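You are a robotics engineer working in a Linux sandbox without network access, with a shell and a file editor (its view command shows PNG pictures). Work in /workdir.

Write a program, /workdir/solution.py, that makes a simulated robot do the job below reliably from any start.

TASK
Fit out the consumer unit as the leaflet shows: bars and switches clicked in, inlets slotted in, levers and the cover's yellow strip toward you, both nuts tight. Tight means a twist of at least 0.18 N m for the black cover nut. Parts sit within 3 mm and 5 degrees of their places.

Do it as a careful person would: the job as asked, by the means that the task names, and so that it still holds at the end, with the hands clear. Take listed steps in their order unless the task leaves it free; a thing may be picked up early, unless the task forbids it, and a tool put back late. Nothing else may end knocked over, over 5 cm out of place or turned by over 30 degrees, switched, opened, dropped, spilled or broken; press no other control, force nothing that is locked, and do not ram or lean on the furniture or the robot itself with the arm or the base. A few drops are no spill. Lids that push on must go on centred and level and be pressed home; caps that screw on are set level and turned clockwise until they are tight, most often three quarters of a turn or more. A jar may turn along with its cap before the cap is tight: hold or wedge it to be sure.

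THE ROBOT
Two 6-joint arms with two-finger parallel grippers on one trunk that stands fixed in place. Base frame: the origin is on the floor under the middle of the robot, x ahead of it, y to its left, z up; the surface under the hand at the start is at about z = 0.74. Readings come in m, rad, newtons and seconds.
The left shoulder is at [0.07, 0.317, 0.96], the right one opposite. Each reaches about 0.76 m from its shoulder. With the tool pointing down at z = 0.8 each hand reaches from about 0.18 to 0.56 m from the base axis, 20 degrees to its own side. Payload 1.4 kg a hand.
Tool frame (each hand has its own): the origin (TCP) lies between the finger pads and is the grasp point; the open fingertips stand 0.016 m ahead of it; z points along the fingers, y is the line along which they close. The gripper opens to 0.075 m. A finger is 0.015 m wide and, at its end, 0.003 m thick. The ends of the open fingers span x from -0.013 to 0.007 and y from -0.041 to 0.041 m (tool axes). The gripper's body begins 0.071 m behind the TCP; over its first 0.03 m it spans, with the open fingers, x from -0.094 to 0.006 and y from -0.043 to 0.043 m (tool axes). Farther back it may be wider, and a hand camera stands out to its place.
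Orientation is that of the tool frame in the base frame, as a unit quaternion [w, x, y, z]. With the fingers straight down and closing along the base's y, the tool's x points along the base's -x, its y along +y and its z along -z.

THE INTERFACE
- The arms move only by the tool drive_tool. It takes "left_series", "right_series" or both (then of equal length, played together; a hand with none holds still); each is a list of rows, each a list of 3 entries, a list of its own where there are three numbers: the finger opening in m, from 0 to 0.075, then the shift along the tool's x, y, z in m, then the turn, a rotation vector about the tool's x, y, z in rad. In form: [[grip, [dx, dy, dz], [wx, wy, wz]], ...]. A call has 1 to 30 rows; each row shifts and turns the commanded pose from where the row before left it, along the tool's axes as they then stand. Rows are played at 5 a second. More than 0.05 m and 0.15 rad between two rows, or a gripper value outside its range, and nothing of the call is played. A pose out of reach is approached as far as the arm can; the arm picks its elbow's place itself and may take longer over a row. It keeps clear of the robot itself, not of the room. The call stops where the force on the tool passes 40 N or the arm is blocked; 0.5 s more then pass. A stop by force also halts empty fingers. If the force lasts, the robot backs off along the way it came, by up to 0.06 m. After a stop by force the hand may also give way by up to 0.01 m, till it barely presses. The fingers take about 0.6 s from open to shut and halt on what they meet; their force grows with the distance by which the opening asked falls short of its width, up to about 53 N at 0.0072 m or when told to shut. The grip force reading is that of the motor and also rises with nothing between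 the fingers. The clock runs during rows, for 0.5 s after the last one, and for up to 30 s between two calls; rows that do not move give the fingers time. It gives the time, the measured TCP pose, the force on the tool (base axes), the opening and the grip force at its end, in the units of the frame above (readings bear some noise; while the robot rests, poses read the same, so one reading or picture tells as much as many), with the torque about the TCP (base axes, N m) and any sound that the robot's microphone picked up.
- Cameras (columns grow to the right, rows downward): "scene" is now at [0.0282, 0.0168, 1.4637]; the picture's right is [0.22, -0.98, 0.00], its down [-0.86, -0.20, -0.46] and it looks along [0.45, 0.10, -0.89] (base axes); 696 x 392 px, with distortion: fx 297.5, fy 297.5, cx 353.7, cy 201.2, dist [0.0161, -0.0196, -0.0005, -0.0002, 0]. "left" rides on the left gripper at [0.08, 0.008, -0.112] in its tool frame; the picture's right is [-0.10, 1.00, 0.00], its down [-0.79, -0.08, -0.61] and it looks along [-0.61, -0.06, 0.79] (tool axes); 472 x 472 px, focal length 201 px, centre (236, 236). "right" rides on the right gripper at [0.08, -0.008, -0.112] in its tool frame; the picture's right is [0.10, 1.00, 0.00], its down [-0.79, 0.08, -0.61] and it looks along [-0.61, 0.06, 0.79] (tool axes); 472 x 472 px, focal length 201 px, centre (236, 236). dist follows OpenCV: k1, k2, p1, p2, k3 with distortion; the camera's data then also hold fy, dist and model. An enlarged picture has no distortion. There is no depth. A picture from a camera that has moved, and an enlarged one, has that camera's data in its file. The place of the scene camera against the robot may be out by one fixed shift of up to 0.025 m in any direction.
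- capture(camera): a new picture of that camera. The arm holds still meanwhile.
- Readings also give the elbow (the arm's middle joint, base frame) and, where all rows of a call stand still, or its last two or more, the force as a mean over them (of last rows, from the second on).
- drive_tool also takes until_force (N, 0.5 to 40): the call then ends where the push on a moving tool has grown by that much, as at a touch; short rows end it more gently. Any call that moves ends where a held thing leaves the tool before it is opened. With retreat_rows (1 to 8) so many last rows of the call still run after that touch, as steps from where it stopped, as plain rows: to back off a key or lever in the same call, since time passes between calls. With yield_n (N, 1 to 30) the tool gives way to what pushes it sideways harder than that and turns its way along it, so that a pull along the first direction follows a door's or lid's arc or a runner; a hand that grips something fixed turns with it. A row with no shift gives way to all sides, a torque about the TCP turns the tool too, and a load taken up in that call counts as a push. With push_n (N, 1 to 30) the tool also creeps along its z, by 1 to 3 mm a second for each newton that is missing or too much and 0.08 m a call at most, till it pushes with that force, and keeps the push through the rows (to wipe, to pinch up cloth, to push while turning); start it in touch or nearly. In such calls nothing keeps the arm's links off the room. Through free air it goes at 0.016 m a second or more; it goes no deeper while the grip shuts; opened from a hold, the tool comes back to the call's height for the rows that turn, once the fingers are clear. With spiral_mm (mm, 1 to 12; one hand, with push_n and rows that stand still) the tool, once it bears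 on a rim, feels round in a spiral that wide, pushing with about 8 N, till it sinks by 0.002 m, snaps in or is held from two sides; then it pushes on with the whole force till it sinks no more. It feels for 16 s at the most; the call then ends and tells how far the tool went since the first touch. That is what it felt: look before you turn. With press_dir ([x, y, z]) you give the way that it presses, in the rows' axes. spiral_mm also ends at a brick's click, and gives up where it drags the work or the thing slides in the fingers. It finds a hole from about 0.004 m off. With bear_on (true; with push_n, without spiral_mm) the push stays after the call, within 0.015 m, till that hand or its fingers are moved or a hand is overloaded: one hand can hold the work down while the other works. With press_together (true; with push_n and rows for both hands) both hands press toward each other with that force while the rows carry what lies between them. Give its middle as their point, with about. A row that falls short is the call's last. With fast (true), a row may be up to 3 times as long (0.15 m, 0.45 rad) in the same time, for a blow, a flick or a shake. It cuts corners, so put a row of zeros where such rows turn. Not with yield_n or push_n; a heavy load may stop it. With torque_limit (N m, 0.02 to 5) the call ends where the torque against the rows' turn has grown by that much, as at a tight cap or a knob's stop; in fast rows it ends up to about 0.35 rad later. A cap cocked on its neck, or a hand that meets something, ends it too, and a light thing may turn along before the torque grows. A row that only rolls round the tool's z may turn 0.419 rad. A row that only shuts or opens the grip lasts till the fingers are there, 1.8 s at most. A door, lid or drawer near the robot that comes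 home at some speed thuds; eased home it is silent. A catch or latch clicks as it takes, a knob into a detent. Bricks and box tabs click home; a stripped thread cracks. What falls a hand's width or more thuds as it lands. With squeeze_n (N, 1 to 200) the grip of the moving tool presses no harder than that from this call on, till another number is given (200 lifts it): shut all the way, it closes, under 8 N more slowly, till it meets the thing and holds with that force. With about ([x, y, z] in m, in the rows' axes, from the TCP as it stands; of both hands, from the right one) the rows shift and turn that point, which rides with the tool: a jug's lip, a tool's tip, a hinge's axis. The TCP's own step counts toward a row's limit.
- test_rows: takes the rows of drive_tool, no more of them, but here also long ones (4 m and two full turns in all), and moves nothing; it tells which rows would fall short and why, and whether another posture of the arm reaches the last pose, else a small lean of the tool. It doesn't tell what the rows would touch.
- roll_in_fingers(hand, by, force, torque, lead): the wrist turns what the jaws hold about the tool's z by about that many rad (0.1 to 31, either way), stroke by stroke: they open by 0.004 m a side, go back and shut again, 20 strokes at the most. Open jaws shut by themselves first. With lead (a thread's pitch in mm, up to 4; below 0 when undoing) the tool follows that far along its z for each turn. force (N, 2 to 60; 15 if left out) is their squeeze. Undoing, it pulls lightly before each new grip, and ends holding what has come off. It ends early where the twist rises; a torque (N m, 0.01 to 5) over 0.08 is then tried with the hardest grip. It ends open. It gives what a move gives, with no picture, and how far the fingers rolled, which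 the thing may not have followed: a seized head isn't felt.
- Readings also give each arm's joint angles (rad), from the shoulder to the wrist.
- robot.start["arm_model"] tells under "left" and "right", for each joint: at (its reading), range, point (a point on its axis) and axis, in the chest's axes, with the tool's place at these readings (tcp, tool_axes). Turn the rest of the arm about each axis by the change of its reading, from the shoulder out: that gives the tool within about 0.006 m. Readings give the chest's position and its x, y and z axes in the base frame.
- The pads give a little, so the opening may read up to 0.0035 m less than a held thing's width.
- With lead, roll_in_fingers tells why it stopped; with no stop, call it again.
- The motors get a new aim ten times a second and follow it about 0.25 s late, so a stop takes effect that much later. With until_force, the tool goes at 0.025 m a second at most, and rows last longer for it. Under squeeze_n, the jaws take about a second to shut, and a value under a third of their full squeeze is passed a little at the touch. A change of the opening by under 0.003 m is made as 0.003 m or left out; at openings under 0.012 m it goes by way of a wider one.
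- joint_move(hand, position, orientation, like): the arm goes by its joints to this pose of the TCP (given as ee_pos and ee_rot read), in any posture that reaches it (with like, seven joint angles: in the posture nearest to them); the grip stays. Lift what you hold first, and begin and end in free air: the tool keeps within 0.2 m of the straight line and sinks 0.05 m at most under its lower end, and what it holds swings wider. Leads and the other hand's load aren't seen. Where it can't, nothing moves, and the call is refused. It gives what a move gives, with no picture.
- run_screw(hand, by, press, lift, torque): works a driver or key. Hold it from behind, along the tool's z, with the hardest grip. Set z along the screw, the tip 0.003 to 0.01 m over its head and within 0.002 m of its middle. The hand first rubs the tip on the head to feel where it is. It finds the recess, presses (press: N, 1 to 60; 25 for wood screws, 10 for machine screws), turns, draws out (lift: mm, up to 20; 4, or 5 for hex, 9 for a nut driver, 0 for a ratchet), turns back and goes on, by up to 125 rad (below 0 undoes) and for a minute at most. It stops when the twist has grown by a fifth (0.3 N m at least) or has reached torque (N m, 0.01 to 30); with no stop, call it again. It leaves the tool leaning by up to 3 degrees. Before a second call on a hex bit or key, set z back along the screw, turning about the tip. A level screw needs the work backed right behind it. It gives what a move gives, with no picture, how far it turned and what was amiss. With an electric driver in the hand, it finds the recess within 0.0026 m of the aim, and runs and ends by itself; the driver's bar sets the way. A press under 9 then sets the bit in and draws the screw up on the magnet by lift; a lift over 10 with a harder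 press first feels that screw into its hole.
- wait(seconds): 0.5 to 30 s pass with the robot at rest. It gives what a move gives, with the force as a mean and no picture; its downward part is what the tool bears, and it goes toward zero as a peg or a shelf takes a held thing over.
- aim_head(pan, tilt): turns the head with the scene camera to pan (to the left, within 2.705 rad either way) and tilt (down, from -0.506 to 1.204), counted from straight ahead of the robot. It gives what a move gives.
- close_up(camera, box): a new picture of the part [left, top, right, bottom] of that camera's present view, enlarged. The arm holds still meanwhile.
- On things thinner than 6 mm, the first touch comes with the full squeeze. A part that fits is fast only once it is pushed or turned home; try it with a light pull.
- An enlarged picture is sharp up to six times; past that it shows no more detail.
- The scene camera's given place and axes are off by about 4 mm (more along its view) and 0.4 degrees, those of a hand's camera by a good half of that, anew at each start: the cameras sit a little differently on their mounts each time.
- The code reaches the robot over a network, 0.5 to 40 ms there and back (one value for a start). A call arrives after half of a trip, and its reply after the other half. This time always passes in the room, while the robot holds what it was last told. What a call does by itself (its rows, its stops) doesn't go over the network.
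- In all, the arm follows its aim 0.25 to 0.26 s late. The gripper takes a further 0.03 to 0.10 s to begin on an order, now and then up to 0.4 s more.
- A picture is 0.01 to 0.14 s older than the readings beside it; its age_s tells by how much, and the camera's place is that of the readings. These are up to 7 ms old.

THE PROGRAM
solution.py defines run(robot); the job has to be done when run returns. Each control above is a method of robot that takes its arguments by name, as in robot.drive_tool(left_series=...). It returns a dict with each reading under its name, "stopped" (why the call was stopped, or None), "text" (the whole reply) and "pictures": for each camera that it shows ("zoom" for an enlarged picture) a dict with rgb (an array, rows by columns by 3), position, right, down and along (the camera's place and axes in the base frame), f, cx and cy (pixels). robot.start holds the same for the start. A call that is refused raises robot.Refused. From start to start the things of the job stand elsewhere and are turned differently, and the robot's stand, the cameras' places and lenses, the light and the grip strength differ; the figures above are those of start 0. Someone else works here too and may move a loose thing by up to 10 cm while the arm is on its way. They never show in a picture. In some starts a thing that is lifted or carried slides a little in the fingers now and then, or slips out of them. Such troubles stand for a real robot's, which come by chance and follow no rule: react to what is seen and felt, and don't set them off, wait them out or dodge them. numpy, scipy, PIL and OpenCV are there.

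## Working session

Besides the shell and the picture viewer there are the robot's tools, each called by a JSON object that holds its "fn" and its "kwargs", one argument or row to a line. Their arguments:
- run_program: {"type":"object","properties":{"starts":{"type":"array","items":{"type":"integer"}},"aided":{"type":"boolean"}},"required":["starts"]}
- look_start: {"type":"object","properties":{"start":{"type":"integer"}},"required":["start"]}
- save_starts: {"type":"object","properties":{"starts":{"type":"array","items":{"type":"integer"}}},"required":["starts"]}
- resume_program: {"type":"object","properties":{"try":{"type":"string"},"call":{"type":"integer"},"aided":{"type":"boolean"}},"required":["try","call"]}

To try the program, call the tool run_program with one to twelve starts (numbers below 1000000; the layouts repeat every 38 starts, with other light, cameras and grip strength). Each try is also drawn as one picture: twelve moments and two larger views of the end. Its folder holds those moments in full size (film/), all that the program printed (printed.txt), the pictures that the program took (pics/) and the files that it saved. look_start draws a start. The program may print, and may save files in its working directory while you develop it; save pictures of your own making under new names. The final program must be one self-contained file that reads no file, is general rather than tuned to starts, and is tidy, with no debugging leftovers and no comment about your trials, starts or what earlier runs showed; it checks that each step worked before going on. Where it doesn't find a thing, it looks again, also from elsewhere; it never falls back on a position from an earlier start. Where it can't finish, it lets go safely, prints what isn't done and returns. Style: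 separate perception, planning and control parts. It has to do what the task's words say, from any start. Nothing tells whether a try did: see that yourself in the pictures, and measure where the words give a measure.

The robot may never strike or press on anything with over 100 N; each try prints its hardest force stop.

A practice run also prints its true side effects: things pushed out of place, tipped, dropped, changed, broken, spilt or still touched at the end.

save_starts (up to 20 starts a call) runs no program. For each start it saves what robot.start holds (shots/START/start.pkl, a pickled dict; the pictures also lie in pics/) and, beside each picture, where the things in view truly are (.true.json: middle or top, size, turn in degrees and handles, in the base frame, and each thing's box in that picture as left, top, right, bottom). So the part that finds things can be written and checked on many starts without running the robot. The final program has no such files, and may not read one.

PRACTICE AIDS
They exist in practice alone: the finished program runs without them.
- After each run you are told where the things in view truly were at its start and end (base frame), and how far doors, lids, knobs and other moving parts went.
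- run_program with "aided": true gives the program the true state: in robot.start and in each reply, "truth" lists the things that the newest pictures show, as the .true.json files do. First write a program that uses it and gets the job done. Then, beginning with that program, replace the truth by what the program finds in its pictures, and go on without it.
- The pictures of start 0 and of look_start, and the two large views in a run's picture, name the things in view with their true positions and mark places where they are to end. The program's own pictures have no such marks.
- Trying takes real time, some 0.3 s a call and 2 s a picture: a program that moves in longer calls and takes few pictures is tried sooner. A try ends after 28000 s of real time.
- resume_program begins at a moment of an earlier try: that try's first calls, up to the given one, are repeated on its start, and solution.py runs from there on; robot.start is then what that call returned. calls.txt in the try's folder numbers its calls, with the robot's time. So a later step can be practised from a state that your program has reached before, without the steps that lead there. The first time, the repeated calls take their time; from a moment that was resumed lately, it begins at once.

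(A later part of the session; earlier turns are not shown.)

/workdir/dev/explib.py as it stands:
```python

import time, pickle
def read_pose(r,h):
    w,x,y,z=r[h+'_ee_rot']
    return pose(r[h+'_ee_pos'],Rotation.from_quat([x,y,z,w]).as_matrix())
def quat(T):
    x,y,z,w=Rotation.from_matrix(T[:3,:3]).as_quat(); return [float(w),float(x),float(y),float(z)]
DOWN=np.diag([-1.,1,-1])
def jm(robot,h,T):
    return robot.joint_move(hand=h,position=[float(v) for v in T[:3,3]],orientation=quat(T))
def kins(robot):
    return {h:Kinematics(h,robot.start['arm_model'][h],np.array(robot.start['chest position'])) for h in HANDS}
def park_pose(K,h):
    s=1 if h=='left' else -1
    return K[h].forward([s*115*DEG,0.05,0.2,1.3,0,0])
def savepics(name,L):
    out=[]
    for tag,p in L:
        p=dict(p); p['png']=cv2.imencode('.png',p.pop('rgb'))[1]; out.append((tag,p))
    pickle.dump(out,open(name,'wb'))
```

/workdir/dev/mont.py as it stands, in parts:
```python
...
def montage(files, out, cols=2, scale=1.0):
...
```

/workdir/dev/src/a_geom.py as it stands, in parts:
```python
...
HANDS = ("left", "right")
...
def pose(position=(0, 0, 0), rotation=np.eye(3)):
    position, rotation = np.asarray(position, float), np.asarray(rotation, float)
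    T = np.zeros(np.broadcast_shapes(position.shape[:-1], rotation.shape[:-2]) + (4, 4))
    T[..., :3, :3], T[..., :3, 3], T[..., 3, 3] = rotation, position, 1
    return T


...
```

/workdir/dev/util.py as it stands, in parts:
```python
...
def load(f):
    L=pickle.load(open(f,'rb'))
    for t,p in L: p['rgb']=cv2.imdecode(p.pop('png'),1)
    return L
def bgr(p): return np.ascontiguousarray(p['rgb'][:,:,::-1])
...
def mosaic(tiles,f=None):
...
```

```bash
cd /workdir; cat dev/exp4.py dev/an4.py dev/an5.py dev/truth.py dev/mont.py; ls shots/0 shots/0/pics; cat shots/0/pics/*scene*.true.json | head -c 1500
```

```text
def run(robot):
    K=kins(robot); L=[]; log=[]
    jm(robot,'right',park_pose(K,'right'))
    h='left'; rng=np.random.default_rng(1)
    st={'cmd':pose([0.45,0.16,0.85],rot(EZ*-30*DEG)@DOWN)}
    jm(robot,h,st['cmd'])
    def go(T,tag,pic=True,n=None,g=0.075):
        d,a=gap(T,st['cmd']); n=n or max(1,int(np.ceil(max(d/0.03,a/0.14))))
        rows=[];A=st['cmd']
        for B in between(st['cmd'],T,np.arange(1,n+1)/n):
            D=inv(A)@B; rows.append([g,D[:3,3].tolist(),rotvec(D).tolist()]); A=B
        r=robot.drive_tool(**{h+'_series':rows}); st['cmd']=T
        e=dict(tag=tag,cmd=T,T=read_pose(r,h),q=r[h+'_joint angles'],F=r[h+'_wrist_force'],M=r[h+'_ft_torque'],t=r['clock'],stopped=r['stopped'],g=r[h+'_gripper_width']); log.append(e)
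        if pic: L.append((e,robot.close_up(camera=h,box=[86,0,386,300])['pictures']['zoom']))
    go(st['cmd'],'zero');go(st['cmd'],'zero',False);go(st['cmd'],'zero',False)
    for ax,name in zip(np.eye(3),'xyz'):
        for s in [1]*6+[-1]*8: go(shifted(st['cmd'],ax*s*0.0015),name)
    for i in range(30):
        while True:
            R=rot(rng.normal(size=3)*[.3,.3,0])@rot(EZ*rng.uniform(-130,80)*DEG)@DOWN
            T=pose(np.array([0.42,0.14,0.87])+rng.uniform(-1,1,3)*[.08,.12,.02],R)
            if K[h].inverse(between(st['cmd'],T,np.linspace(0,1,20)))[1].min()>0.08 and R[2,2]<-0.8: break
        go(T,'rand')
    pickle.dump(log,open('log.pkl','wb')); savepics('ctl.pkl',L)
    jm(robot,'left',pose([0.3,0.4,1.0],DOWN));jm(robot,'left',park_pose(K,'left')); robot.aim_head(pan=2.6,tilt=0)
    for c in ('left','right','scene'): robot.capture(camera=c)
from fitmodel import *
exec(src('c'))
np.set_printoptions(precision=1,suppress=True,linewidth=200,sign=' ',floatmode='fixed')
TB=pose([0.426,0.137,0.74],rot(EZ*-77*DEG)); U=Body(SHAPES['unit'],TB)
for s in (0,76):
    d=pickle.load(open('/workdir/shots/0/start.pkl','rb')); K=Kinematics('left',d['arm_model']['left'],np.array(d['chest position']))
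    L=load(f'../data/ctl_{s}.pkl'); E=None; out=[]
    for i,(e,p) in enumerate(L):
        pic=Picture(p); C=pic.T
        if E is None: multistart([pic],U,n=60,reaches=(20,8,4))
        else:
            pic.T=C@E
            if e['tag']=='rand': multistart([pic],U,n=24,reaches=(20,8,4))
        F=Fit([pic],[U],[Freedom([pic],pic.T[:3,3],5*MM,2*DEG)],reaches=(8,4,3,3)); E=inv(C)@pic.T
        true=pic.T@inv(C)@e['T']; out.append(dict(e,true=true,sup=F.support(),C=C,Ct=pic.T))
        q=K.from_reading(e['q']); qc=K.inverse(e['cmd'])[0]
        if i==0: c0=e['cmd'][:3,3]
        if s==0 and (i<52): print(e['tag'],((e['cmd'][:3,3]-c0)/MM) if e['tag']!='rand' else '',(e['T'][:3,3]-(c0 if e['tag']!='rand' else e['cmd'][:3,3]))/MM,'dq',(qc-q)*1000,'F',np.array(e['F']),'true-read',(true[:3,3]-e['T'][:3,3])/MM,'%.2f'%F.support()[0])
    pickle.dump(out,open(f'../data/ctlfit_{s}.pkl','wb'))
from util import *
exec(src('a'))
np.set_printoptions(precision=1,suppress=True,linewidth=200,floatmode='fixed')
d=pickle.load(open('/workdir/shots/0/start.pkl','rb')); K=Kinematics('left',d['arm_model']['left'],np.array(d['chest position']))
def sk(v): return np.cross(np.eye(3),v)
for s in (0,76):
    E=pickle.load(open(f'../data/ctlfit_{s}.pkl','rb'))
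    Q=np.array([K.inverse(e['T'])[0] for e in E]); DQ=np.array([K.inverse(e['cmd'])[0] for e in E])-Q
    print('q from pose vs reading',np.std(Q-np.array([K.from_reading(e['q']) for e in E]),0)*1000,np.mean(Q-np.array([K.from_reading(e['q']) for e in E]),0)*1000)
    tau=np.array([K.jacobian(q).T@np.r_[e['F'],e['M']] for q,e in zip(Q,E)])
    print('kp',[np.round(np.polyfit(DQ[:,j],-tau[:,j],1),2).tolist() for j in range(6)],[round(np.corrcoef(DQ[:,j],-tau[:,j])[0,1],2).item() for j in range(6)])
    print('dq pct',np.percentile(DQ[43:]*1000,[10,90],axis=0).T.tolist().__repr__()[:0],np.percentile(DQ[43:]*1000,10,axis=0),np.percentile(DQ[43:]*1000,90,axis=0))
    ok=[i for i,e in enumerate(E) if e['sup'][0]>0.55 and (i>42 or i%4==0)]; print(len(ok))
    def feats(i,use):
        q=Q[i];J=K.jacobian(q);P,A,T=K.chain(q);R=T[:3,:3]; F={}
        F['off']=J*0.02
        F['tool']=np.kron(np.eye(2),R)*[.004,.004,.004,.04,.04,.04]
        F['base']=np.block([[np.eye(3),-sk(T[:3,3]-K.root)],[np.zeros((3,3)),np.eye(3)]])*[.01,.01,.003,.003,.003,.02]
        ms=[(1.5,(P[1]+P[2])/2,1),(1.0,(P[2]+P[3])/2,2),(0.5,P[3],2),(0.4,P[4]+0.04*A[4],3),(0.8,T[:3,3]+R@[-.04,0,-.09],5)]
        g=np.array([sum(np.cross(c-P[j],[0,0,-9.8*m])@A[j] for m,c,l in ms if l>=j) for j in range(6)])
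        F['grav']=(J*g*0.005)[:,1:]
        F['back']=J*np.tanh(DQ[i]/0.004)*0.003
        F['gback']=(J*np.tanh(g/0.08)*0.003)[:,3:]
        F['scale']=J*(q-Q.mean(0))*0.01
        return [F[u] for u in use]
    Y=np.array([np.r_[E[i]['true'][:3,3]-E[i]['T'][:3,3],rotvec(E[i]['true']@inv(E[i]['T']))] for i in ok]); sg=np.array([.7e-3]*3+[.003]*3)
    for use in (['off','base'],['off','tool','base'],['off','tool','base','grav'],['off','tool','base','grav','back'],['off','tool','base','grav','back','gback'],['off','tool','base','grav','back','gback','scale']):
        A=np.vstack([np.hstack(feats(i,use))/sg[:,None] for i in ok]); y=(Y/sg).ravel()
        x=np.linalg.solve(A.T@A+np.eye(A.shape[1]),A.T@y); r=(y-A@x).reshape(-1,6)*sg
        print(use,'rms',r.std(0)*1000)
        if len(use)==6:
            k=0
            for u,f in zip(use,feats(0,use)): print('   ',u,x[k:k+f.shape[1]]); k+=f.shape[1]
import json
def truth(s):
    th={}
    for c in ['scene','left','right']:
        for t in json.load(open(f'/workdir/shots/{s%38}/pics/000_{c}.true.json'))['things']:
            th[(t['name'],tuple(t['centre']))]=t
    return [th[k] for k in sorted(th)]
import sys, cv2, numpy as np
def montage(files, out, cols=2, scale=1.0):
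    ims=[cv2.imread(f) if isinstance(f,str) else f for f in files]
    ims=[cv2.resize(i,None,fx=scale,fy=scale,interpolation=cv2.INTER_CUBIC if scale>1 else cv2.INTER_AREA) for i in ims]
    h=max(i.shape[0] for i in ims); w=max(i.shape[1] for i in ims)
    rows=(len(ims)+cols-1)//cols
    M=np.zeros((rows*h,cols*w,3),np.uint8)
    for k,i in enumerate(ims):
        M[(k//cols)*h:(k//cols)*h+i.shape[0],(k%cols)*w:(k%cols)*w+i.shape[1]]=i
    cv2.imwrite(out,M)
if __name__=='__main__':
    montage(sys.argv[4:],sys.argv[1],int(sys.argv[2]),float(sys.argv[3]))
shots/0:
pics
start.pkl

shots/0/pics:
000_left.json
000_left.png
000_left.true.json
000_right.json
000_right.png
000_right.true.json
000_scene.json
000_scene.png
000_scene.true.json
{"time_s": 0.0, "things": [{"name": "cable inlet", "centre": [0.425, 0.303, 0.758], "size": [0.044, 0.014, 0.036], "yaw": 15.0, "tilt": 0, "foot_top_z": [0.74, 0.776], "box": [280, 169, 288, 189]}, {"name": "cable inlet", "centre": [0.506, -0.029, 0.758], "size": [0.044, 0.014, 0.036], "yaw": -53.0, "tilt": 0, "foot_top_z": [0.74, 0.776]}, {"name": "cable inlet", "centre": [0.258, 0.074, 0.758], "size": [0.044, 0.014, 0.036], "yaw": -127.0, "tilt": 0, "foot_top_z": [0.74, 0.776], "box": [345, 245, 358, 262]}, {"name": "cable inlet", "centre": [0.305, 0.14, 0.758], "size": [0.044, 0.014, 0.036], "yaw": -113.0, "tilt": 0, "foot_top_z": [0.74, 0.776], "box": [322, 222, 338, 239]}, {"name": "white front cover", "centre": [0.497, -0.259, 0.763], "size": [0.31, 0.19, 0.046], "yaw": 166.0, "tilt": 0, "foot_top_z": [0.74, 0.786], "box": [438, 174, 525, 263]}, {"name": "red main switch", "centre": [0.189, 0.457, 0.758], "size": [0.036, 0.082, 0.073], "yaw": 89.0, "tilt": 90, "foot_top_z": [0.74, 0.776], "box": [174, 229, 218, 253]}, {"name": "blue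 earth leakage switch", "centre": [0.651, 0.478, 0.758], "size": [0.036, 0.082, 0.073], "yaw": 16.0, "tilt": 90, "foot_top_z": [0.74, 0.776], "box": [239, 98, 270, 122]}, {"name": "narrow circuit breaker", "centre": [0.495, 0.404, 0.776], "size": [0.018, 0.082, 0.073], "yaw": -50.0, "tilt": 0, "foot_top_z": [0.74, 0.813], "box": [249, 135, 269, 167]}, {"name": "narrow circuit breaker", "centre": [0.344, 0.549, 0.776], "size": [0.018, 0.082, 0
```

View /workdir/start0/pics/000_scene.png

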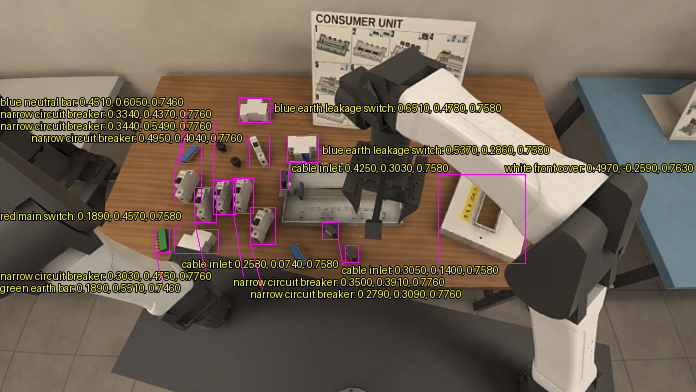

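```bash
cd /workdir; cat > dev/exp5.py <<'EOF'

def run(robot):
    K=kins(robot)
    for h in HANDS:
        r=jm(robot,h,park_pose(K,h))
    r=robot.aim_head(pan=0,tilt=1.05)
    L=[]
    p=robot.capture(camera='scene')['pictures']['scene']; L.append(('scene',p))
    R=np.array([p['right'],p['down'],p['along']])
    P=np.array([[x,y,z] for x in (0.13,0.88) for y in (-0.68,0.72) for z in (0.74,0.81)])
    c=(P-p['position'])@R.T; uv=c[:,:2]/c[:,2:]*p['f']+[p['cx'],p['cy']]
    lo=np.maximum(uv.min(0),0); hi=np.minimum(uv.max(0),[696,392])
    xs=np.linspace(lo[0],hi[0],5); ys=np.linspace(lo[1],hi[1],4)
    for j in range(3):
        for i in range(4):
            z=robot.close_up(camera='scene',box=[int(xs[i]),int(ys[j]),int(xs[i+1]),int(ys[j+1])])
            L.append(('tile',z['pictures']['zoom']))
    L.append(('whole',robot.close_up(camera='scene',box=[0,0,696,392])['pictures']['zoom']))
    for h,y in (('left',0.2),('right',-0.1)):
        T=pose([0.30,y,0.95],DOWN); r=jm(robot,h,T)
        L.append((dict(h=h,cmd=T,T=read_pose(r,h),q=r[h+'_joint angles'],g=r[h+'_gripper_width']),robot.capture(camera=h)['pictures'][h]))
        if h=='left': jm(robot,h,park_pose(K,h))
    savepics('scene.pkl',L)
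EOF
cat dev/src/a_geom.py dev/explib.py dev/exp5.py > solution.py
```

```text
(no output)
```

{"fn": "run_program", "kwargs": {
  "starts": [3,4,5,6,7,8,9,10,11,12,13,14]
}}

```text
start 3: the program ran to its end; ended at 13 s after 22 calls; force stops 0; side effects: none; picture: runs/009_start3/film.png
truly, at the start (base frame, m): cable inlet middle [0.658, 0.02, 0.758], turned -162.0 degrees; cable inlet middle [0.385, -0.044, 0.758], turned 57.0 degrees; cable inlet middle [0.517, -0.233, 0.758], turned 160.0 degrees; cable inlet middle [0.357, -0.29, 0.758], turned -167.0 degrees; white front cover middle [0.585, -0.404, 0.763], turned -169.0 degrees; red main switch middle [0.65, 0.397, 0.758], turned -109.0 degrees; blue earth leakage switch middle [0.364, 0.096, 0.758], turned 97.0 degrees; narrow circuit breaker middle [0.589, 0.177, 0.776], turned -91.0 degrees; narrow circuit breaker middle [0.441, 0.424, 0.776], turned -57.0 degrees; narrow circuit breaker middle [0.347, 0.275, 0.776], turned -111.0 degrees; blue earth leakage switch middle [0.659, 0.273, 0.776], turned -94.0 degrees; narrow circuit breaker middle [0.478, 0.301, 0.776], turned -107.0 degrees; narrow circuit breaker middle [0.484, 0.222, 0.776], turned -87.0 degrees; narrow circuit breaker middle [0.485, 0.18, 0.776], turned -80.0 degrees; green earth bar middle [0.385, 0.184, 0.746], turned 93.0 degrees; blue neutral bar middle [0.313, 0.381, 0.746], turned -147.0 degrees
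truly, at the end (base frame, m): cable inlet middle [0.658, 0.02, 0.758], turned -162.0 degrees; cable inlet middle [0.385, -0.044, 0.758], turned 57.0 degrees; cable inlet middle [0.517, -0.233, 0.758], turned 160.0 degrees; cable inlet middle [0.357, -0.29, 0.758], turned -167.0 degrees; white front cover middle [0.585, -0.404, 0.763], turned -169.0 degrees; red main switch middle [0.65, 0.397, 0.758], turned -109.0 degrees; blue earth leakage switch middle [0.364, 0.096, 0.758], turned 97.0 degrees; narrow circuit breaker middle [0.589, 0.177, 0.776], turned -91.0 degrees; narrow circuit breaker middle [0.441, 0.424, 0.776], turned -57.0 degrees; narrow circuit breaker middle [0.347, 0.275, 0.776], turned -111.0 degrees; blue earth leakage switch middle [0.659, 0.273, 0.776], turned -94.0 degrees; narrow circuit breaker middle [0.478, 0.301, 0.776], turned -107.0 degrees; narrow circuit breaker middle [0.484, 0.222, 0.776], turned -87.0 degrees; narrow circuit breaker middle [0.485, 0.18, 0.776], turned -80.0 degrees; green earth bar middle [0.385, 0.184, 0.746], turned 93.0 degrees; blue neutral bar middle [0.313, 0.381, 0.746], turned -147.0 degrees

start 4: the program ran to its end; ended at 13 s after 22 calls; force stops 0; side effects: none; picture: runs/009_start4/film.png
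truly, at the start (base frame, m): cable inlet middle [0.379, -0.09, 0.758], turned -175.0 degrees; cable inlet middle [0.408, -0.17, 0.758], turned 154.0 degrees; cable inlet middle [0.358, 0.011, 0.758], turned 33.0 degrees; cable inlet middle [0.359, 0.173, 0.758], turned 36.0 degrees; white front cover middle [0.568, -0.348, 0.763], turned 29.0 degrees; red main switch middle [0.401, 0.539, 0.758], turned 12.0 degrees; blue earth leakage switch middle [0.612, 0.46, 0.758], turned 97.0 degrees; narrow circuit breaker middle [0.612, 0.225, 0.776], turned -69.0 degrees; narrow circuit breaker middle [0.379, 0.419, 0.776], turned -80.0 degrees; narrow circuit breaker middle [0.396, 0.374, 0.776], turned -78.0 degrees; blue earth leakage switch middle [0.607, 0.292, 0.776], turned -82.0 degrees; narrow circuit breaker middle [0.521, 0.387, 0.776], turned -81.0 degrees; narrow circuit breaker middle [0.489, 0.314, 0.776], turned -89.0 degrees; narrow circuit breaker middle [0.479, 0.256, 0.776], turned -102.0 degrees; green earth bar middle [0.638, 0.379, 0.746], turned 22.0 degrees; blue neutral bar middle [0.319, 0.48, 0.746], turned 61.0 degrees
truly, at the end (base frame, m): cable inlet middle [0.379, -0.09, 0.758], turned -175.0 degrees; cable inlet middle [0.408, -0.17, 0.758], turned 154.0 degrees; cable inlet middle [0.358, 0.011, 0.758], turned 33.0 degrees; cable inlet middle [0.359, 0.173, 0.758], turned 36.0 degrees; white front cover middle [0.568, -0.348, 0.763], turned 29.0 degrees; red main switch middle [0.401, 0.539, 0.758], turned 12.0 degrees; blue earth leakage switch middle [0.612, 0.46, 0.758], turned 97.0 degrees; narrow circuit breaker middle [0.612, 0.225, 0.776], turned -69.0 degrees; narrow circuit breaker middle [0.379, 0.419, 0.776], turned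 -80.0 degrees; narrow circuit breaker middle [0.396, 0.374, 0.776], turned -78.0 degrees; blue earth leakage switch middle [0.607, 0.292, 0.776], turned -82.0 degrees; narrow circuit breaker middle [0.521, 0.387, 0.776], turned -81.0 degrees; narrow circuit breaker middle [0.489, 0.314, 0.776], turned -89.0 degrees; narrow circuit breaker middle [0.479, 0.256, 0.776], turned -102.0 degrees; green earth bar middle [0.638, 0.379, 0.746], turned 22.0 degrees; blue neutral bar middle [0.319, 0.48, 0.746], turned 61.0 degrees

start 5: the program ran to its end; ended at 13 s after 22 calls; force stops 0; side effects: none; picture: runs/009_start5/film.png
truly, at the start (base frame, m): cable inlet middle [0.296, 0.21, 0.758], turned -30.0 degrees; cable inlet middle [0.306, -0.163, 0.758], turned -93.0 degrees; cable inlet middle [0.306, -0.013, 0.758], turned -144.0 degrees; cable inlet middle [0.388, -0.207, 0.758], turned -79.0 degrees; white front cover middle [0.449, -0.471, 0.763], turned 180.0 degrees; red main switch middle [0.6, 0.217, 0.758], turned 53.0 degrees; blue earth leakage switch middle [0.588, 0.411, 0.758], turned 81.0 degrees; narrow circuit breaker middle [0.645, 0.062, 0.776], turned -50.0 degrees; narrow circuit breaker middle [0.427, 0.368, 0.776], turned -61.0 degrees; narrow circuit breaker middle [0.414, 0.274, 0.776], turned -89.0 degrees; blue earth leakage switch middle [0.735, 0.183, 0.758], turned -41.0 degrees; narrow circuit breaker middle [0.352, 0.15, 0.776], turned -75.0 degrees; narrow circuit breaker middle [0.447, 0.197, 0.776], turned -89.0 degrees; narrow circuit breaker middle [0.323, 0.077, 0.776], turned -79.0 degrees; green earth bar middle [0.298, 0.35, 0.746], turned 163.0 degrees; blue neutral bar middle [0.506, 0.122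, 0.746], turned 161.0 degrees
truly, at the end (base frame, m): cable inlet middle [0.296, 0.21, 0.758], turned -30.0 degrees; cable inlet middle [0.306, -0.163, 0.758], turned -93.0 degrees; cable inlet middle [0.306, -0.013, 0.758], turned -144.0 degrees; cable inlet middle [0.388, -0.207, 0.758], turned -79.0 degrees; white front cover middle [0.449, -0.471, 0.763], turned 180.0 degrees; red main switch middle [0.6, 0.217, 0.758], turned 53.0 degrees; blue earth leakage switch middle [0.588, 0.411, 0.758], turned 81.0 degrees; narrow circuit breaker middle [0.645, 0.062, 0.776], turned -50.0 degrees; narrow circuit breaker middle [0.427, 0.368, 0.776], turned -61.0 degrees; narrow circuit breaker middle [0.414, 0.274, 0.776], turned -89.0 degrees; blue earth leakage switch middle [0.735, 0.183, 0.758], turned -41.0 degrees; narrow circuit breaker middle [0.352, 0.15, 0.776], turned -75.0 degrees; narrow circuit breaker middle [0.447, 0.197, 0.776], turned -89.0 degrees; narrow circuit breaker middle [0.323, 0.077, 0.776], turned -79.0 degrees; green earth bar middle [0.298, 0.35, 0.746], turned 163.0 degrees; blue neutral bar middle [0.506, 0.122, 0.746], turned 161.0 degrees

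start 6: the program ran to its end; ended at 13 s after 22 calls; force stops 0; side effects: none; picture: runs/009_start6/film.png
truly, at the start (base frame, m): cable inlet middle [0.267, 0.005, 0.758], turned -141.0 degrees; cable inlet middle [0.21, 0.071, 0.758], turned 76.0 degrees; cable inlet middle [0.314, -0.076, 0.758], turned 45.0 degrees; cable inlet middle [0.407, -0.273, 0.758], turned -155.0 degrees; white front cover middle [0.436, -0.52, 0.763], turned -158.0 degrees; red main switch middle [0.526, 0.439, 0.758], turned 118.0 degrees; blue earth leakage switch middle [0.457, 0.263, 0.758], turned 172.0 degrees; narrow circuit breaker middle [0.51, 0.105, 0.776], turned -87.0 degrees; narrow circuit breaker middle [0.385, 0.345, 0.776], turned -76.0 degrees; narrow circuit breaker middle [0.298, 0.263, 0.776], turned -81.0 degrees; blue earth leakage switch middle [0.64, 0.223, 0.758], turned 172.0 degrees; narrow circuit breaker middle [0.288, 0.143, 0.776], turned -111.0 degrees; narrow circuit breaker middle [0.327, 0.209, 0.776], turned -75.0 degrees; narrow circuit breaker middle [0.469, 0.16, 0.776], turned -76.0 degrees; green earth bar middle [0.198, 0.208, 0.746], turned 69.0 degrees; blue neutral bar middle [0.214, 0.317, 0.746], turned 100.0 degrees
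truly, at the end (base frame, m): cable inlet middle [0.267, 0.005, 0.758], turned -141.0 degrees; cable inlet middle [0.21, 0.071, 0.758], turned 76.0 degrees; cable inlet middle [0.314, -0.076, 0.758], turned 45.0 degrees; cable inlet middle [0.407, -0.273, 0.758], turned -155.0 degrees; white front cover middle [0.436, -0.52, 0.763], turned -158.0 degrees; red main switch middle [0.526, 0.439, 0.758], turned 118.0 degrees; blue earth leakage switch middle [0.457, 0.263, 0.758], turned 172.0 degrees; narrow circuit breaker middle [0.51, 0.105, 0.776], turned -87.0 degrees; narrow circuit breaker middle [0.385, 0.345, 0.776], turned -76.0 degrees; narrow circuit breaker middle [0.298, 0.263, 0.776], turned -81.0 degrees; blue earth leakage switch middle [0.64, 0.223, 0.758], turned 172.0 degrees; narrow circuit breaker middle [0.288, 0.143, 0.776], turned -111.0 degrees; narrow circuit breaker middle [0.327, 0.209, 0.776], turned -75.0 degrees; narrow circuit breaker middle [0.469, 0.16, 0.776], turned -76.0 degrees; green earth bar middle [0.198, 0.208, 0.746], turned 69.0 degrees; blue neutral bar middle [0.214, 0.317, 0.746], turned 100.0 degrees

start 7: the program ran to its end; ended at 13 s after 22 calls; force stops 0; side effects: none; picture: runs/009_start7/film.png
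truly, at the start (base frame, m): cable inlet middle [0.37, 0.173, 0.758], turned -17.0 degrees; cable inlet middle [0.387, -0.015, 0.758], turned 37.0 degrees; cable inlet middle [0.447, -0.209, 0.758], turned 34.0 degrees; cable inlet middle [0.357, -0.144, 0.758], turned -119.0 degrees; white front cover middle [0.612, -0.332, 0.763], turned 18.0 degrees; red main switch middle [0.486, 0.4, 0.758], turned 176.0 degrees; blue earth leakage switch middle [0.631, 0.362, 0.758], turned -13.0 degrees; narrow circuit breaker middle [0.58, 0.25, 0.776], turned -72.0 degrees; narrow circuit breaker middle [0.392, 0.404, 0.776], turned -83.0 degrees; narrow circuit breaker middle [0.295, 0.352, 0.776], turned -96.0 degrees; blue earth leakage switch middle [0.365, 0.089, 0.758], turned 174.0 degrees; narrow circuit breaker middle [0.4, 0.299, 0.776], turned -67.0 degrees; narrow circuit breaker middle [0.401, 0.235, 0.776], turned -87.0 degrees; narrow circuit breaker middle [0.462, 0.192, 0.776], turned -79.0 degrees; green earth bar middle [0.282, 0.255, 0.752], turned -76.0 degrees; blue neutral bar middle [0.316, 0.281, 0.746], turned -60.0 degrees
truly, at the end (base frame, m): cable inlet middle [0.37, 0.173, 0.758], turned -17.0 degrees; cable inlet middle [0.387, -0.015, 0.758], turned 37.0 degrees; cable inlet middle [0.447, -0.209, 0.758], turned 34.0 degrees; cable inlet middle [0.357, -0.144, 0.758], turned -119.0 degrees; white front cover middle [0.612, -0.332, 0.763], turned 18.0 degrees; red main switch middle [0.486, 0.4, 0.758], turned 176.0 degrees; blue earth leakage switch middle [0.631, 0.362, 0.758], turned -13.0 degrees; narrow circuit breaker middle [0.58, 0.25, 0.776], turned -72.0 degrees; narrow circuit breaker middle [0.392, 0.404, 0.776], turned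 -83.0 degrees; narrow circuit breaker middle [0.295, 0.352, 0.776], turned -96.0 degrees; blue earth leakage switch middle [0.365, 0.089, 0.758], turned 174.0 degrees; narrow circuit breaker middle [0.4, 0.299, 0.776], turned -67.0 degrees; narrow circuit breaker middle [0.401, 0.235, 0.776], turned -87.0 degrees; narrow circuit breaker middle [0.462, 0.192, 0.776], turned -79.0 degrees; green earth bar middle [0.282, 0.255, 0.752], turned -76.0 degrees; blue neutral bar middle [0.316, 0.281, 0.746], turned -60.0 degrees

start 8: the program ran to its end; ended at 12 s after 22 calls; force stops 0; side effects: none; picture: runs/009_start8/film.png
truly, at the start (base frame, m): cable inlet middle [0.299, -0.151, 0.758], turned 155.0 degrees; cable inlet middle [0.236, -0.233, 0.758], turned 21.0 degrees; cable inlet middle [0.323, -0.297, 0.758], turned 65.0 degrees; cable inlet middle [0.379, -0.357, 0.758], turned 148.0 degrees; white front cover middle [0.343, -0.52, 0.763], turned -22.0 degrees; red main switch middle [0.715, 0.201, 0.758], turned 22.0 degrees; blue earth leakage switch middle [0.738, 0.314, 0.758], turned -108.0 degrees; narrow circuit breaker middle [0.662, 0.03, 0.776], turned -108.0 degrees; narrow circuit breaker middle [0.535, 0.303, 0.776], turned -102.0 degrees; narrow circuit breaker middle [0.517, 0.251, 0.776], turned -102.0 degrees; blue earth leakage switch middle [0.634, -0.025, 0.758], turned 23.0 degrees; narrow circuit breaker middle [0.503, 0.165, 0.776], turned -95.0 degrees; narrow circuit breaker middle [0.482, 0.126, 0.776], turned -109.0 degrees; narrow circuit breaker middle [0.351, 0.081, 0.776], turned -128.0 degrees; green earth bar middle [0.449, 0.347, 0.746], turned -148.0 degrees; blue neutral bar middle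 [0.418, 0.234, 0.746], turned -98.0 degrees
truly, at the end (base frame, m): cable inlet middle [0.299, -0.151, 0.758], turned 155.0 degrees; cable inlet middle [0.236, -0.233, 0.758], turned 21.0 degrees; cable inlet middle [0.323, -0.297, 0.758], turned 65.0 degrees; cable inlet middle [0.379, -0.357, 0.758], turned 148.0 degrees; white front cover middle [0.343, -0.52, 0.763], turned -22.0 degrees; red main switch middle [0.715, 0.201, 0.758], turned 22.0 degrees; blue earth leakage switch middle [0.738, 0.314, 0.758], turned -108.0 degrees; narrow circuit breaker middle [0.662, 0.03, 0.776], turned -108.0 degrees; narrow circuit breaker middle [0.535, 0.303, 0.776], turned -102.0 degrees; narrow circuit breaker middle [0.517, 0.251, 0.776], turned -102.0 degrees; blue earth leakage switch middle [0.634, -0.025, 0.758], turned 23.0 degrees; narrow circuit breaker middle [0.503, 0.165, 0.776], turned -95.0 degrees; narrow circuit breaker middle [0.482, 0.126, 0.776], turned -109.0 degrees; narrow circuit breaker middle [0.351, 0.081, 0.776], turned -128.0 degrees; green earth bar middle [0.449, 0.347, 0.746], turned -148.0 degrees; blue neutral bar middle [0.418, 0.234, 0.746], turned -98.0 degrees

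start 9: the program ran to its end; ended at 14 s after 22 calls; force stops 0; side effects: none; picture: runs/009_start9/film.png
truly, at the start (base frame, m): cable inlet middle [0.339, 0.07, 0.758], turned -3.0 degrees; cable inlet middle [0.315, -0.083, 0.758], turned 133.0 degrees; cable inlet middle [0.393, -0.165, 0.758], turned -13.0 degrees; cable inlet middle [0.36, -0.087, 0.758], turned -81.0 degrees; white front cover middle [0.546, -0.371, 0.763], turned 34.0 degrees; red main switch middle [0.302, 0.515, 0.758], turned 113.0 degrees; blue earth leakage switch middle [0.597, 0.468, 0.758], turned 33.0 degrees; narrow circuit breaker middle [0.643, 0.149, 0.776], turned -48.0 degrees; narrow circuit breaker middle [0.423, 0.47, 0.776], turned -82.0 degrees; narrow circuit breaker middle [0.512, 0.279, 0.776], turned -62.0 degrees; blue earth leakage switch middle [0.27, 0.297, 0.758], turned 97.0 degrees; narrow circuit breaker middle [0.4, 0.331, 0.776], turned -76.0 degrees; narrow circuit breaker middle [0.4, 0.273, 0.776], turned -85.0 degrees; narrow circuit breaker middle [0.468, 0.213, 0.776], turned -95.0 degrees; green earth bar middle [0.268, 0.183, 0.746], turned 158.0 degrees; blue neutral bar middle [0.338, 0.003, 0.746], turned -11.0 degrees
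truly, at the end (base frame, m): cable inlet middle [0.339, 0.07, 0.758], turned -3.0 degrees; cable inlet middle [0.315, -0.083, 0.758], turned 133.0 degrees; cable inlet middle [0.393, -0.165, 0.758], turned -13.0 degrees; cable inlet middle [0.36, -0.087, 0.758], turned -81.0 degrees; white front cover middle [0.546, -0.371, 0.763], turned 34.0 degrees; red main switch middle [0.302, 0.515, 0.758], turned 113.0 degrees; blue earth leakage switch middle [0.597, 0.468, 0.758], turned 33.0 degrees; narrow circuit breaker middle [0.643, 0.149, 0.776], turned -48.0 degrees; narrow circuit breaker middle [0.423, 0.47, 0.776], turned -82.0 degrees; narrow circuit breaker middle [0.512, 0.279, 0.776], turned -62.0 degrees; blue earth leakage switch middle [0.27, 0.297, 0.758], turned 97.0 degrees; narrow circuit breaker middle [0.4, 0.331, 0.776], turned -76.0 degrees; narrow circuit breaker middle [0.4, 0.273, 0.776], turned -85.0 degrees; narrow circuit breaker middle [0.468, 0.213, 0.776], turned -95.0 degrees; green earth bar middle [0.268, 0.183, 0.746], turned 158.0 degrees; blue neutral bar middle [0.338, 0.003, 0.746], turned -11.0 degrees

start 10: the program ran to its end; ended at 12 s after 22 calls; force stops 0; side effects: none; picture: runs/009_start10/film.png
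truly, at the start (base frame, m): cable inlet middle [0.294, -0.107, 0.758], turned 34.0 degrees; cable inlet middle [0.373, -0.043, 0.758], turned 118.0 degrees; cable inlet middle [0.316, -0.017, 0.758], turned 149.0 degrees; cable inlet middle [0.302, -0.219, 0.758], turned 36.0 degrees; white front cover middle [0.429, -0.47, 0.763], turned 132.0 degrees; red main switch middle [0.697, 0.389, 0.758], turned -174.0 degrees; blue earth leakage switch middle [0.731, 0.24, 0.758], turned 45.0 degrees; narrow circuit breaker middle [0.581, 0.176, 0.776], turned -73.0 degrees; narrow circuit breaker middle [0.581, 0.36, 0.776], turned -69.0 degrees; narrow circuit breaker middle [0.538, 0.299, 0.776], turned -109.0 degrees; blue earth leakage switch middle [0.355, 0.214, 0.758], turned -180.0 degrees; narrow circuit breaker middle [0.574, 0.24, 0.776], turned -107.0 degrees; narrow circuit breaker middle [0.466, 0.208, 0.776], turned -78.0 degrees; narrow circuit breaker middle [0.473, 0.151, 0.776], turned -107.0 degrees; green earth bar middle [0.432, 0.42, 0.746], turned 53.0 degrees; blue neutral bar middle [0.365, 0.12, 0.746], turned -14.0 degrees
truly, at the end (base frame, m): cable inlet middle [0.294, -0.107, 0.758], turned 34.0 degrees; cable inlet middle [0.373, -0.043, 0.758], turned 118.0 degrees; cable inlet middle [0.316, -0.017, 0.758], turned 149.0 degrees; cable inlet middle [0.302, -0.219, 0.758], turned 36.0 degrees; white front cover middle [0.429, -0.47, 0.763], turned 132.0 degrees; red main switch middle [0.697, 0.389, 0.758], turned -174.0 degrees; blue earth leakage switch middle [0.731, 0.24, 0.758], turned 45.0 degrees; narrow circuit breaker middle [0.581, 0.176, 0.776], turned -73.0 degrees; narrow circuit breaker middle [0.581, 0.36, 0.776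], turned -69.0 degrees; narrow circuit breaker middle [0.538, 0.299, 0.776], turned -109.0 degrees; blue earth leakage switch middle [0.355, 0.214, 0.758], turned -180.0 degrees; narrow circuit breaker middle [0.574, 0.24, 0.776], turned -107.0 degrees; narrow circuit breaker middle [0.466, 0.208, 0.776], turned -78.0 degrees; narrow circuit breaker middle [0.473, 0.151, 0.776], turned -107.0 degrees; green earth bar middle [0.432, 0.42, 0.746], turned 53.0 degrees; blue neutral bar middle [0.365, 0.12, 0.746], turned -14.0 degrees

start 11: the program ran to its end; ended at 13 s after 22 calls; force stops 0; side effects: none; picture: runs/009_start11/film.png
truly, at the start (base frame, m): cable inlet middle [0.629, 0.03, 0.758], turned -123.0 degrees; cable inlet middle [0.391, -0.28, 0.758], turned 161.0 degrees; cable inlet middle [0.271, -0.053, 0.758], turned 74.0 degrees; cable inlet middle [0.344, -0.216, 0.758], turned 59.0 degrees; white front cover middle [0.432, -0.48, 0.763], turned 141.0 degrees; red main switch middle [0.734, 0.317, 0.758], turned 144.0 degrees; blue earth leakage switch middle [0.71, 0.23, 0.758], turned -98.0 degrees; narrow circuit breaker middle [0.624, 0.115, 0.776], turned -101.0 degrees; narrow circuit breaker middle [0.572, 0.302, 0.776], turned -108.0 degrees; narrow circuit breaker middle [0.509, 0.259, 0.776], turned -99.0 degrees; blue earth leakage switch middle [0.581, 0.412, 0.758], turned 110.0 degrees; narrow circuit breaker middle [0.398, 0.182, 0.776], turned -105.0 degrees; narrow circuit breaker middle [0.511, 0.168, 0.776], turned -102.0 degrees; narrow circuit breaker middle [0.336, 0.033, 0.776], turned -117.0 degrees; green earth bar middle [0.373, 0.253, 0.746], turned 6.0 degrees; blue neutral bar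 middle [0.444, 0.335, 0.746], turned -126.0 degrees
truly, at the end (base frame, m): cable inlet middle [0.629, 0.03, 0.758], turned -123.0 degrees; cable inlet middle [0.391, -0.28, 0.758], turned 161.0 degrees; cable inlet middle [0.271, -0.053, 0.758], turned 74.0 degrees; cable inlet middle [0.344, -0.216, 0.758], turned 59.0 degrees; white front cover middle [0.432, -0.48, 0.763], turned 141.0 degrees; red main switch middle [0.734, 0.317, 0.758], turned 144.0 degrees; blue earth leakage switch middle [0.71, 0.23, 0.758], turned -98.0 degrees; narrow circuit breaker middle [0.624, 0.115, 0.776], turned -101.0 degrees; narrow circuit breaker middle [0.572, 0.302, 0.776], turned -108.0 degrees; narrow circuit breaker middle [0.509, 0.259, 0.776], turned -99.0 degrees; blue earth leakage switch middle [0.581, 0.412, 0.758], turned 110.0 degrees; narrow circuit breaker middle [0.398, 0.182, 0.776], turned -105.0 degrees; narrow circuit breaker middle [0.511, 0.168, 0.776], turned -102.0 degrees; narrow circuit breaker middle [0.336, 0.033, 0.776], turned -117.0 degrees; green earth bar middle [0.373, 0.253, 0.746], turned 6.0 degrees; blue neutral bar middle [0.444, 0.335, 0.746], turned -126.0 degrees

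start 12: the program ran to its end; ended at 12 s after 22 calls; force stops 0; side effects: none; picture: runs/009_start12/film.png
truly, at the start (base frame, m): cable inlet middle [0.299, 0.185, 0.758], turned 86.0 degrees; cable inlet middle [0.316, 0.106, 0.758], turned 123.0 degrees; cable inlet middle [0.347, 0.046, 0.758], turned 173.0 degrees; cable inlet middle [0.316, 0.004, 0.758], turned 126.0 degrees; white front cover middle [0.383, -0.412, 0.763], turned 147.0 degrees; red main switch middle [0.696, 0.432, 0.758], turned 106.0 degrees; blue earth leakage switch middle [0.708, 0.135, 0.758], turned 6.0 degrees; narrow circuit breaker middle [0.6, 0.146, 0.776], turned -117.0 degrees; narrow circuit breaker middle [0.57, 0.349, 0.776], turned -98.0 degrees; narrow circuit breaker middle [0.541, 0.31, 0.776], turned -96.0 degrees; blue earth leakage switch middle [0.668, 0.268, 0.758], turned 147.0 degrees; narrow circuit breaker middle [0.49, 0.276, 0.776], turned -98.0 degrees; narrow circuit breaker middle [0.364, 0.18, 0.776], turned -67.0 degrees; narrow circuit breaker middle [0.489, 0.179, 0.776], turned -108.0 degrees; green earth bar middle [0.362, 0.375, 0.746], turned 116.0 degrees; blue neutral bar middle [0.47, 0.371, 0.746], turned -116.0 degrees
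truly, at the end (base frame, m): cable inlet middle [0.299, 0.185, 0.758], turned 86.0 degrees; cable inlet middle [0.316, 0.106, 0.758], turned 123.0 degrees; cable inlet middle [0.347, 0.046, 0.758], turned 173.0 degrees; cable inlet middle [0.316, 0.004, 0.758], turned 126.0 degrees; white front cover middle [0.383, -0.412, 0.763], turned 147.0 degrees; red main switch middle [0.696, 0.432, 0.758], turned 106.0 degrees; blue earth leakage switch middle [0.708, 0.135, 0.758], turned 6.0 degrees; narrow circuit breaker middle [0.6, 0.146, 0.776], turned -117.0 degrees; narrow circuit breaker middle [0.57, 0.349, 0.776], turned -98.0 degrees; narrow circuit breaker middle [0.541, 0.31, 0.776], turned -96.0 degrees; blue earth leakage switch middle [0.668, 0.268, 0.758], turned 147.0 degrees; narrow circuit breaker middle [0.49, 0.276, 0.776], turned -98.0 degrees; narrow circuit breaker middle [0.364, 0.18, 0.776], turned -67.0 degrees; narrow circuit breaker middle [0.489, 0.179, 0.776], turned -108.0 degrees; green earth bar middle [0.362, 0.375, 0.746], turned 116.0 degrees; blue neutral bar middle [0.47, 0.371, 0.746], turned -116.0 degrees

start 13: the program ran to its end; ended at 13 s after 22 calls; force stops 0; side effects: none; picture: runs/009_start13/film.png
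truly, at the start (base frame, m): cable inlet middle [0.219, 0.078, 0.758], turned -147.0 degrees; cable inlet middle [0.219, -0.004, 0.758], turned 58.0 degrees; cable inlet middle [0.258, -0.176, 0.758], turned -45.0 degrees; cable inlet middle [0.268, -0.235, 0.758], turned 127.0 degrees; white front cover middle [0.469, -0.473, 0.763], turned -166.0 degrees; red main switch middle [0.58, 0.449, 0.758], turned 180.0 degrees; blue earth leakage switch middle [0.561, 0.327, 0.758], turned 6.0 degrees; narrow circuit breaker middle [0.576, 0.059, 0.776], turned -94.0 degrees; narrow circuit breaker middle [0.474, 0.211, 0.776], turned -77.0 degrees; narrow circuit breaker middle [0.381, 0.318, 0.776], turned -124.0 degrees; blue earth leakage switch middle [0.261, 0.266, 0.758], turned 43.0 degrees; narrow circuit breaker middle [0.404, 0.258, 0.776], turned -94.0 degrees; narrow circuit breaker middle [0.373, 0.184, 0.776], turned -91.0 degrees; narrow circuit breaker middle [0.414, 0.14, 0.776], turned -81.0 degrees; green earth bar middle [0.242, -0.08, 0.746], turned 146.0 degrees; blue neutral bar middle [0.198, 0.408, 0.746], turned 136.0 degrees
truly, at the end (base frame, m): cable inlet middle [0.219, 0.078, 0.758], turned -147.0 degrees; cable inlet middle [0.219, -0.004, 0.758], turned 58.0 degrees; cable inlet middle [0.258, -0.176, 0.758], turned -45.0 degrees; cable inlet middle [0.268, -0.235, 0.758], turned 127.0 degrees; white front cover middle [0.469, -0.473, 0.763], turned -166.0 degrees; red main switch middle [0.58, 0.449, 0.758], turned 180.0 degrees; blue earth leakage switch middle [0.561, 0.327, 0.758], turned 6.0 degrees; narrow circuit breaker middle [0.576, 0.059, 0.776], turned -94.0 degrees; narrow circuit breaker middle [0.474, 0.211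, 0.776], turned -77.0 degrees; narrow circuit breaker middle [0.381, 0.318, 0.776], turned -124.0 degrees; blue earth leakage switch middle [0.261, 0.266, 0.758], turned 43.0 degrees; narrow circuit breaker middle [0.404, 0.258, 0.776], turned -94.0 degrees; narrow circuit breaker middle [0.373, 0.184, 0.776], turned -91.0 degrees; narrow circuit breaker middle [0.414, 0.14, 0.776], turned -81.0 degrees; green earth bar middle [0.242, -0.08, 0.746], turned 146.0 degrees; blue neutral bar middle [0.198, 0.408, 0.746], turned 136.0 degrees

start 14: the program ran to its end; ended at 13 s after 22 calls; force stops 0; side effects: none; picture: runs/009_start14/film.png
truly, at the start (base frame, m): cable inlet middle [0.269, 0.278, 0.758], turned 143.0 degrees; cable inlet middle [0.353, 0.297, 0.758], turned 104.0 degrees; cable inlet middle [0.283, -0.11, 0.758], turned -97.0 degrees; cable inlet middle [0.254, -0.058, 0.758], turned -98.0 degrees; white front cover middle [0.322, -0.421, 0.763], turned 55.0 degrees; red main switch middle [0.474, 0.47, 0.758], turned -78.0 degrees; blue earth leakage switch middle [0.627, 0.446, 0.758], turned -48.0 degrees; narrow circuit breaker middle [0.6, 0.124, 0.776], turned -109.0 degrees; narrow circuit breaker middle [0.578, 0.344, 0.776], turned -83.0 degrees; narrow circuit breaker middle [0.475, 0.331, 0.776], turned -125.0 degrees; blue earth leakage switch middle [0.553, 0.246, 0.776], turned -82.0 degrees; narrow circuit breaker middle [0.435, 0.269, 0.776], turned -80.0 degrees; narrow circuit breaker middle [0.432, 0.209, 0.776], turned -106.0 degrees; narrow circuit breaker middle [0.424, 0.168, 0.776], turned -99.0 degrees; green earth bar middle [0.269, 0.073, 0.746], turned -175.0 degrees; blue neutral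 bar middle [0.36, 0.376, 0.746], turned -89.0 degrees
truly, at the end (base frame, m): cable inlet middle [0.269, 0.278, 0.758], turned 143.0 degrees; cable inlet middle [0.353, 0.297, 0.758], turned 104.0 degrees; cable inlet middle [0.283, -0.11, 0.758], turned -97.0 degrees; cable inlet middle [0.254, -0.058, 0.758], turned -98.0 degrees; white front cover middle [0.322, -0.421, 0.763], turned 55.0 degrees; red main switch middle [0.474, 0.47, 0.758], turned -78.0 degrees; blue earth leakage switch middle [0.627, 0.446, 0.758], turned -48.0 degrees; narrow circuit breaker middle [0.6, 0.124, 0.776], turned -109.0 degrees; narrow circuit breaker middle [0.578, 0.344, 0.776], turned -83.0 degrees; narrow circuit breaker middle [0.475, 0.331, 0.776], turned -125.0 degrees; blue earth leakage switch middle [0.553, 0.246, 0.776], turned -82.0 degrees; narrow circuit breaker middle [0.435, 0.269, 0.776], turned -80.0 degrees; narrow circuit breaker middle [0.432, 0.209, 0.776], turned -106.0 degrees; narrow circuit breaker middle [0.424, 0.168, 0.776], turned -99.0 degrees; green earth bar middle [0.269, 0.073, 0.746], turned -175.0 degrees; blue neutral bar middle [0.36, 0.376, 0.746], turned -89.0 degrees
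```

```bash
cd /workdir; for s in 3 4 5 6 7 8 9 10 11 12 13 14; do mv runs/009_start$s/scene.pkl data/scene_$s.pkl; done; cd dev; cat > v1.py <<'EOF'
from util import *
ims=[]
for s in range(3,15):
    L=load(f'../data/scene_{s}.pkl'); m=mosaic([p for t,p in L if t=='tile']); print(s,m['rgb'].shape,round(m['f']),m['position'])
    ims.append(cv2.resize(bgr(m),(660,330),interpolation=cv2.INTER_AREA))
    if s==8: cv2.imwrite('/tmp/m8.png',bgr(m)[:800,300:1700])
montage(ims,'/tmp/a.png',3)
EOF
python3 v1.py
```

```text
3 (1128, 2790, 3) 1321 [0.0335 0.0001 1.4666]
4 (1079, 2793, 3) 1206 [0.0333 0.0002 1.4665]
5 (1128, 2789, 3) 1325 [0.0336 0.     1.4666]
6 (1139, 2789, 3) 1348 [ 0.0333 -0.      1.4665]
7 (1126, 2789, 3) 1321 [0.0333 0.     1.4664]
8 (1077, 2791, 3) 1208 [0.0333 0.0001 1.4664]
9 (1076, 2792, 3) 1206 [0.0335 0.     1.4666]
10 (1075, 2792, 3) 1204 [ 0.0336 -0.0001  1.4667]
11 (1079, 2792, 3) 1207 [ 0.0334 -0.0001  1.4665]
12 (1109, 2790, 3) 1278 [ 0.0335 -0.0002  1.4666]
13 (1079, 2792, 3) 1206 [ 0.0335 -0.0001  1.4667]
14 (1076, 2792, 3) 1205 [ 0.0334 -0.0001  1.4666]
```

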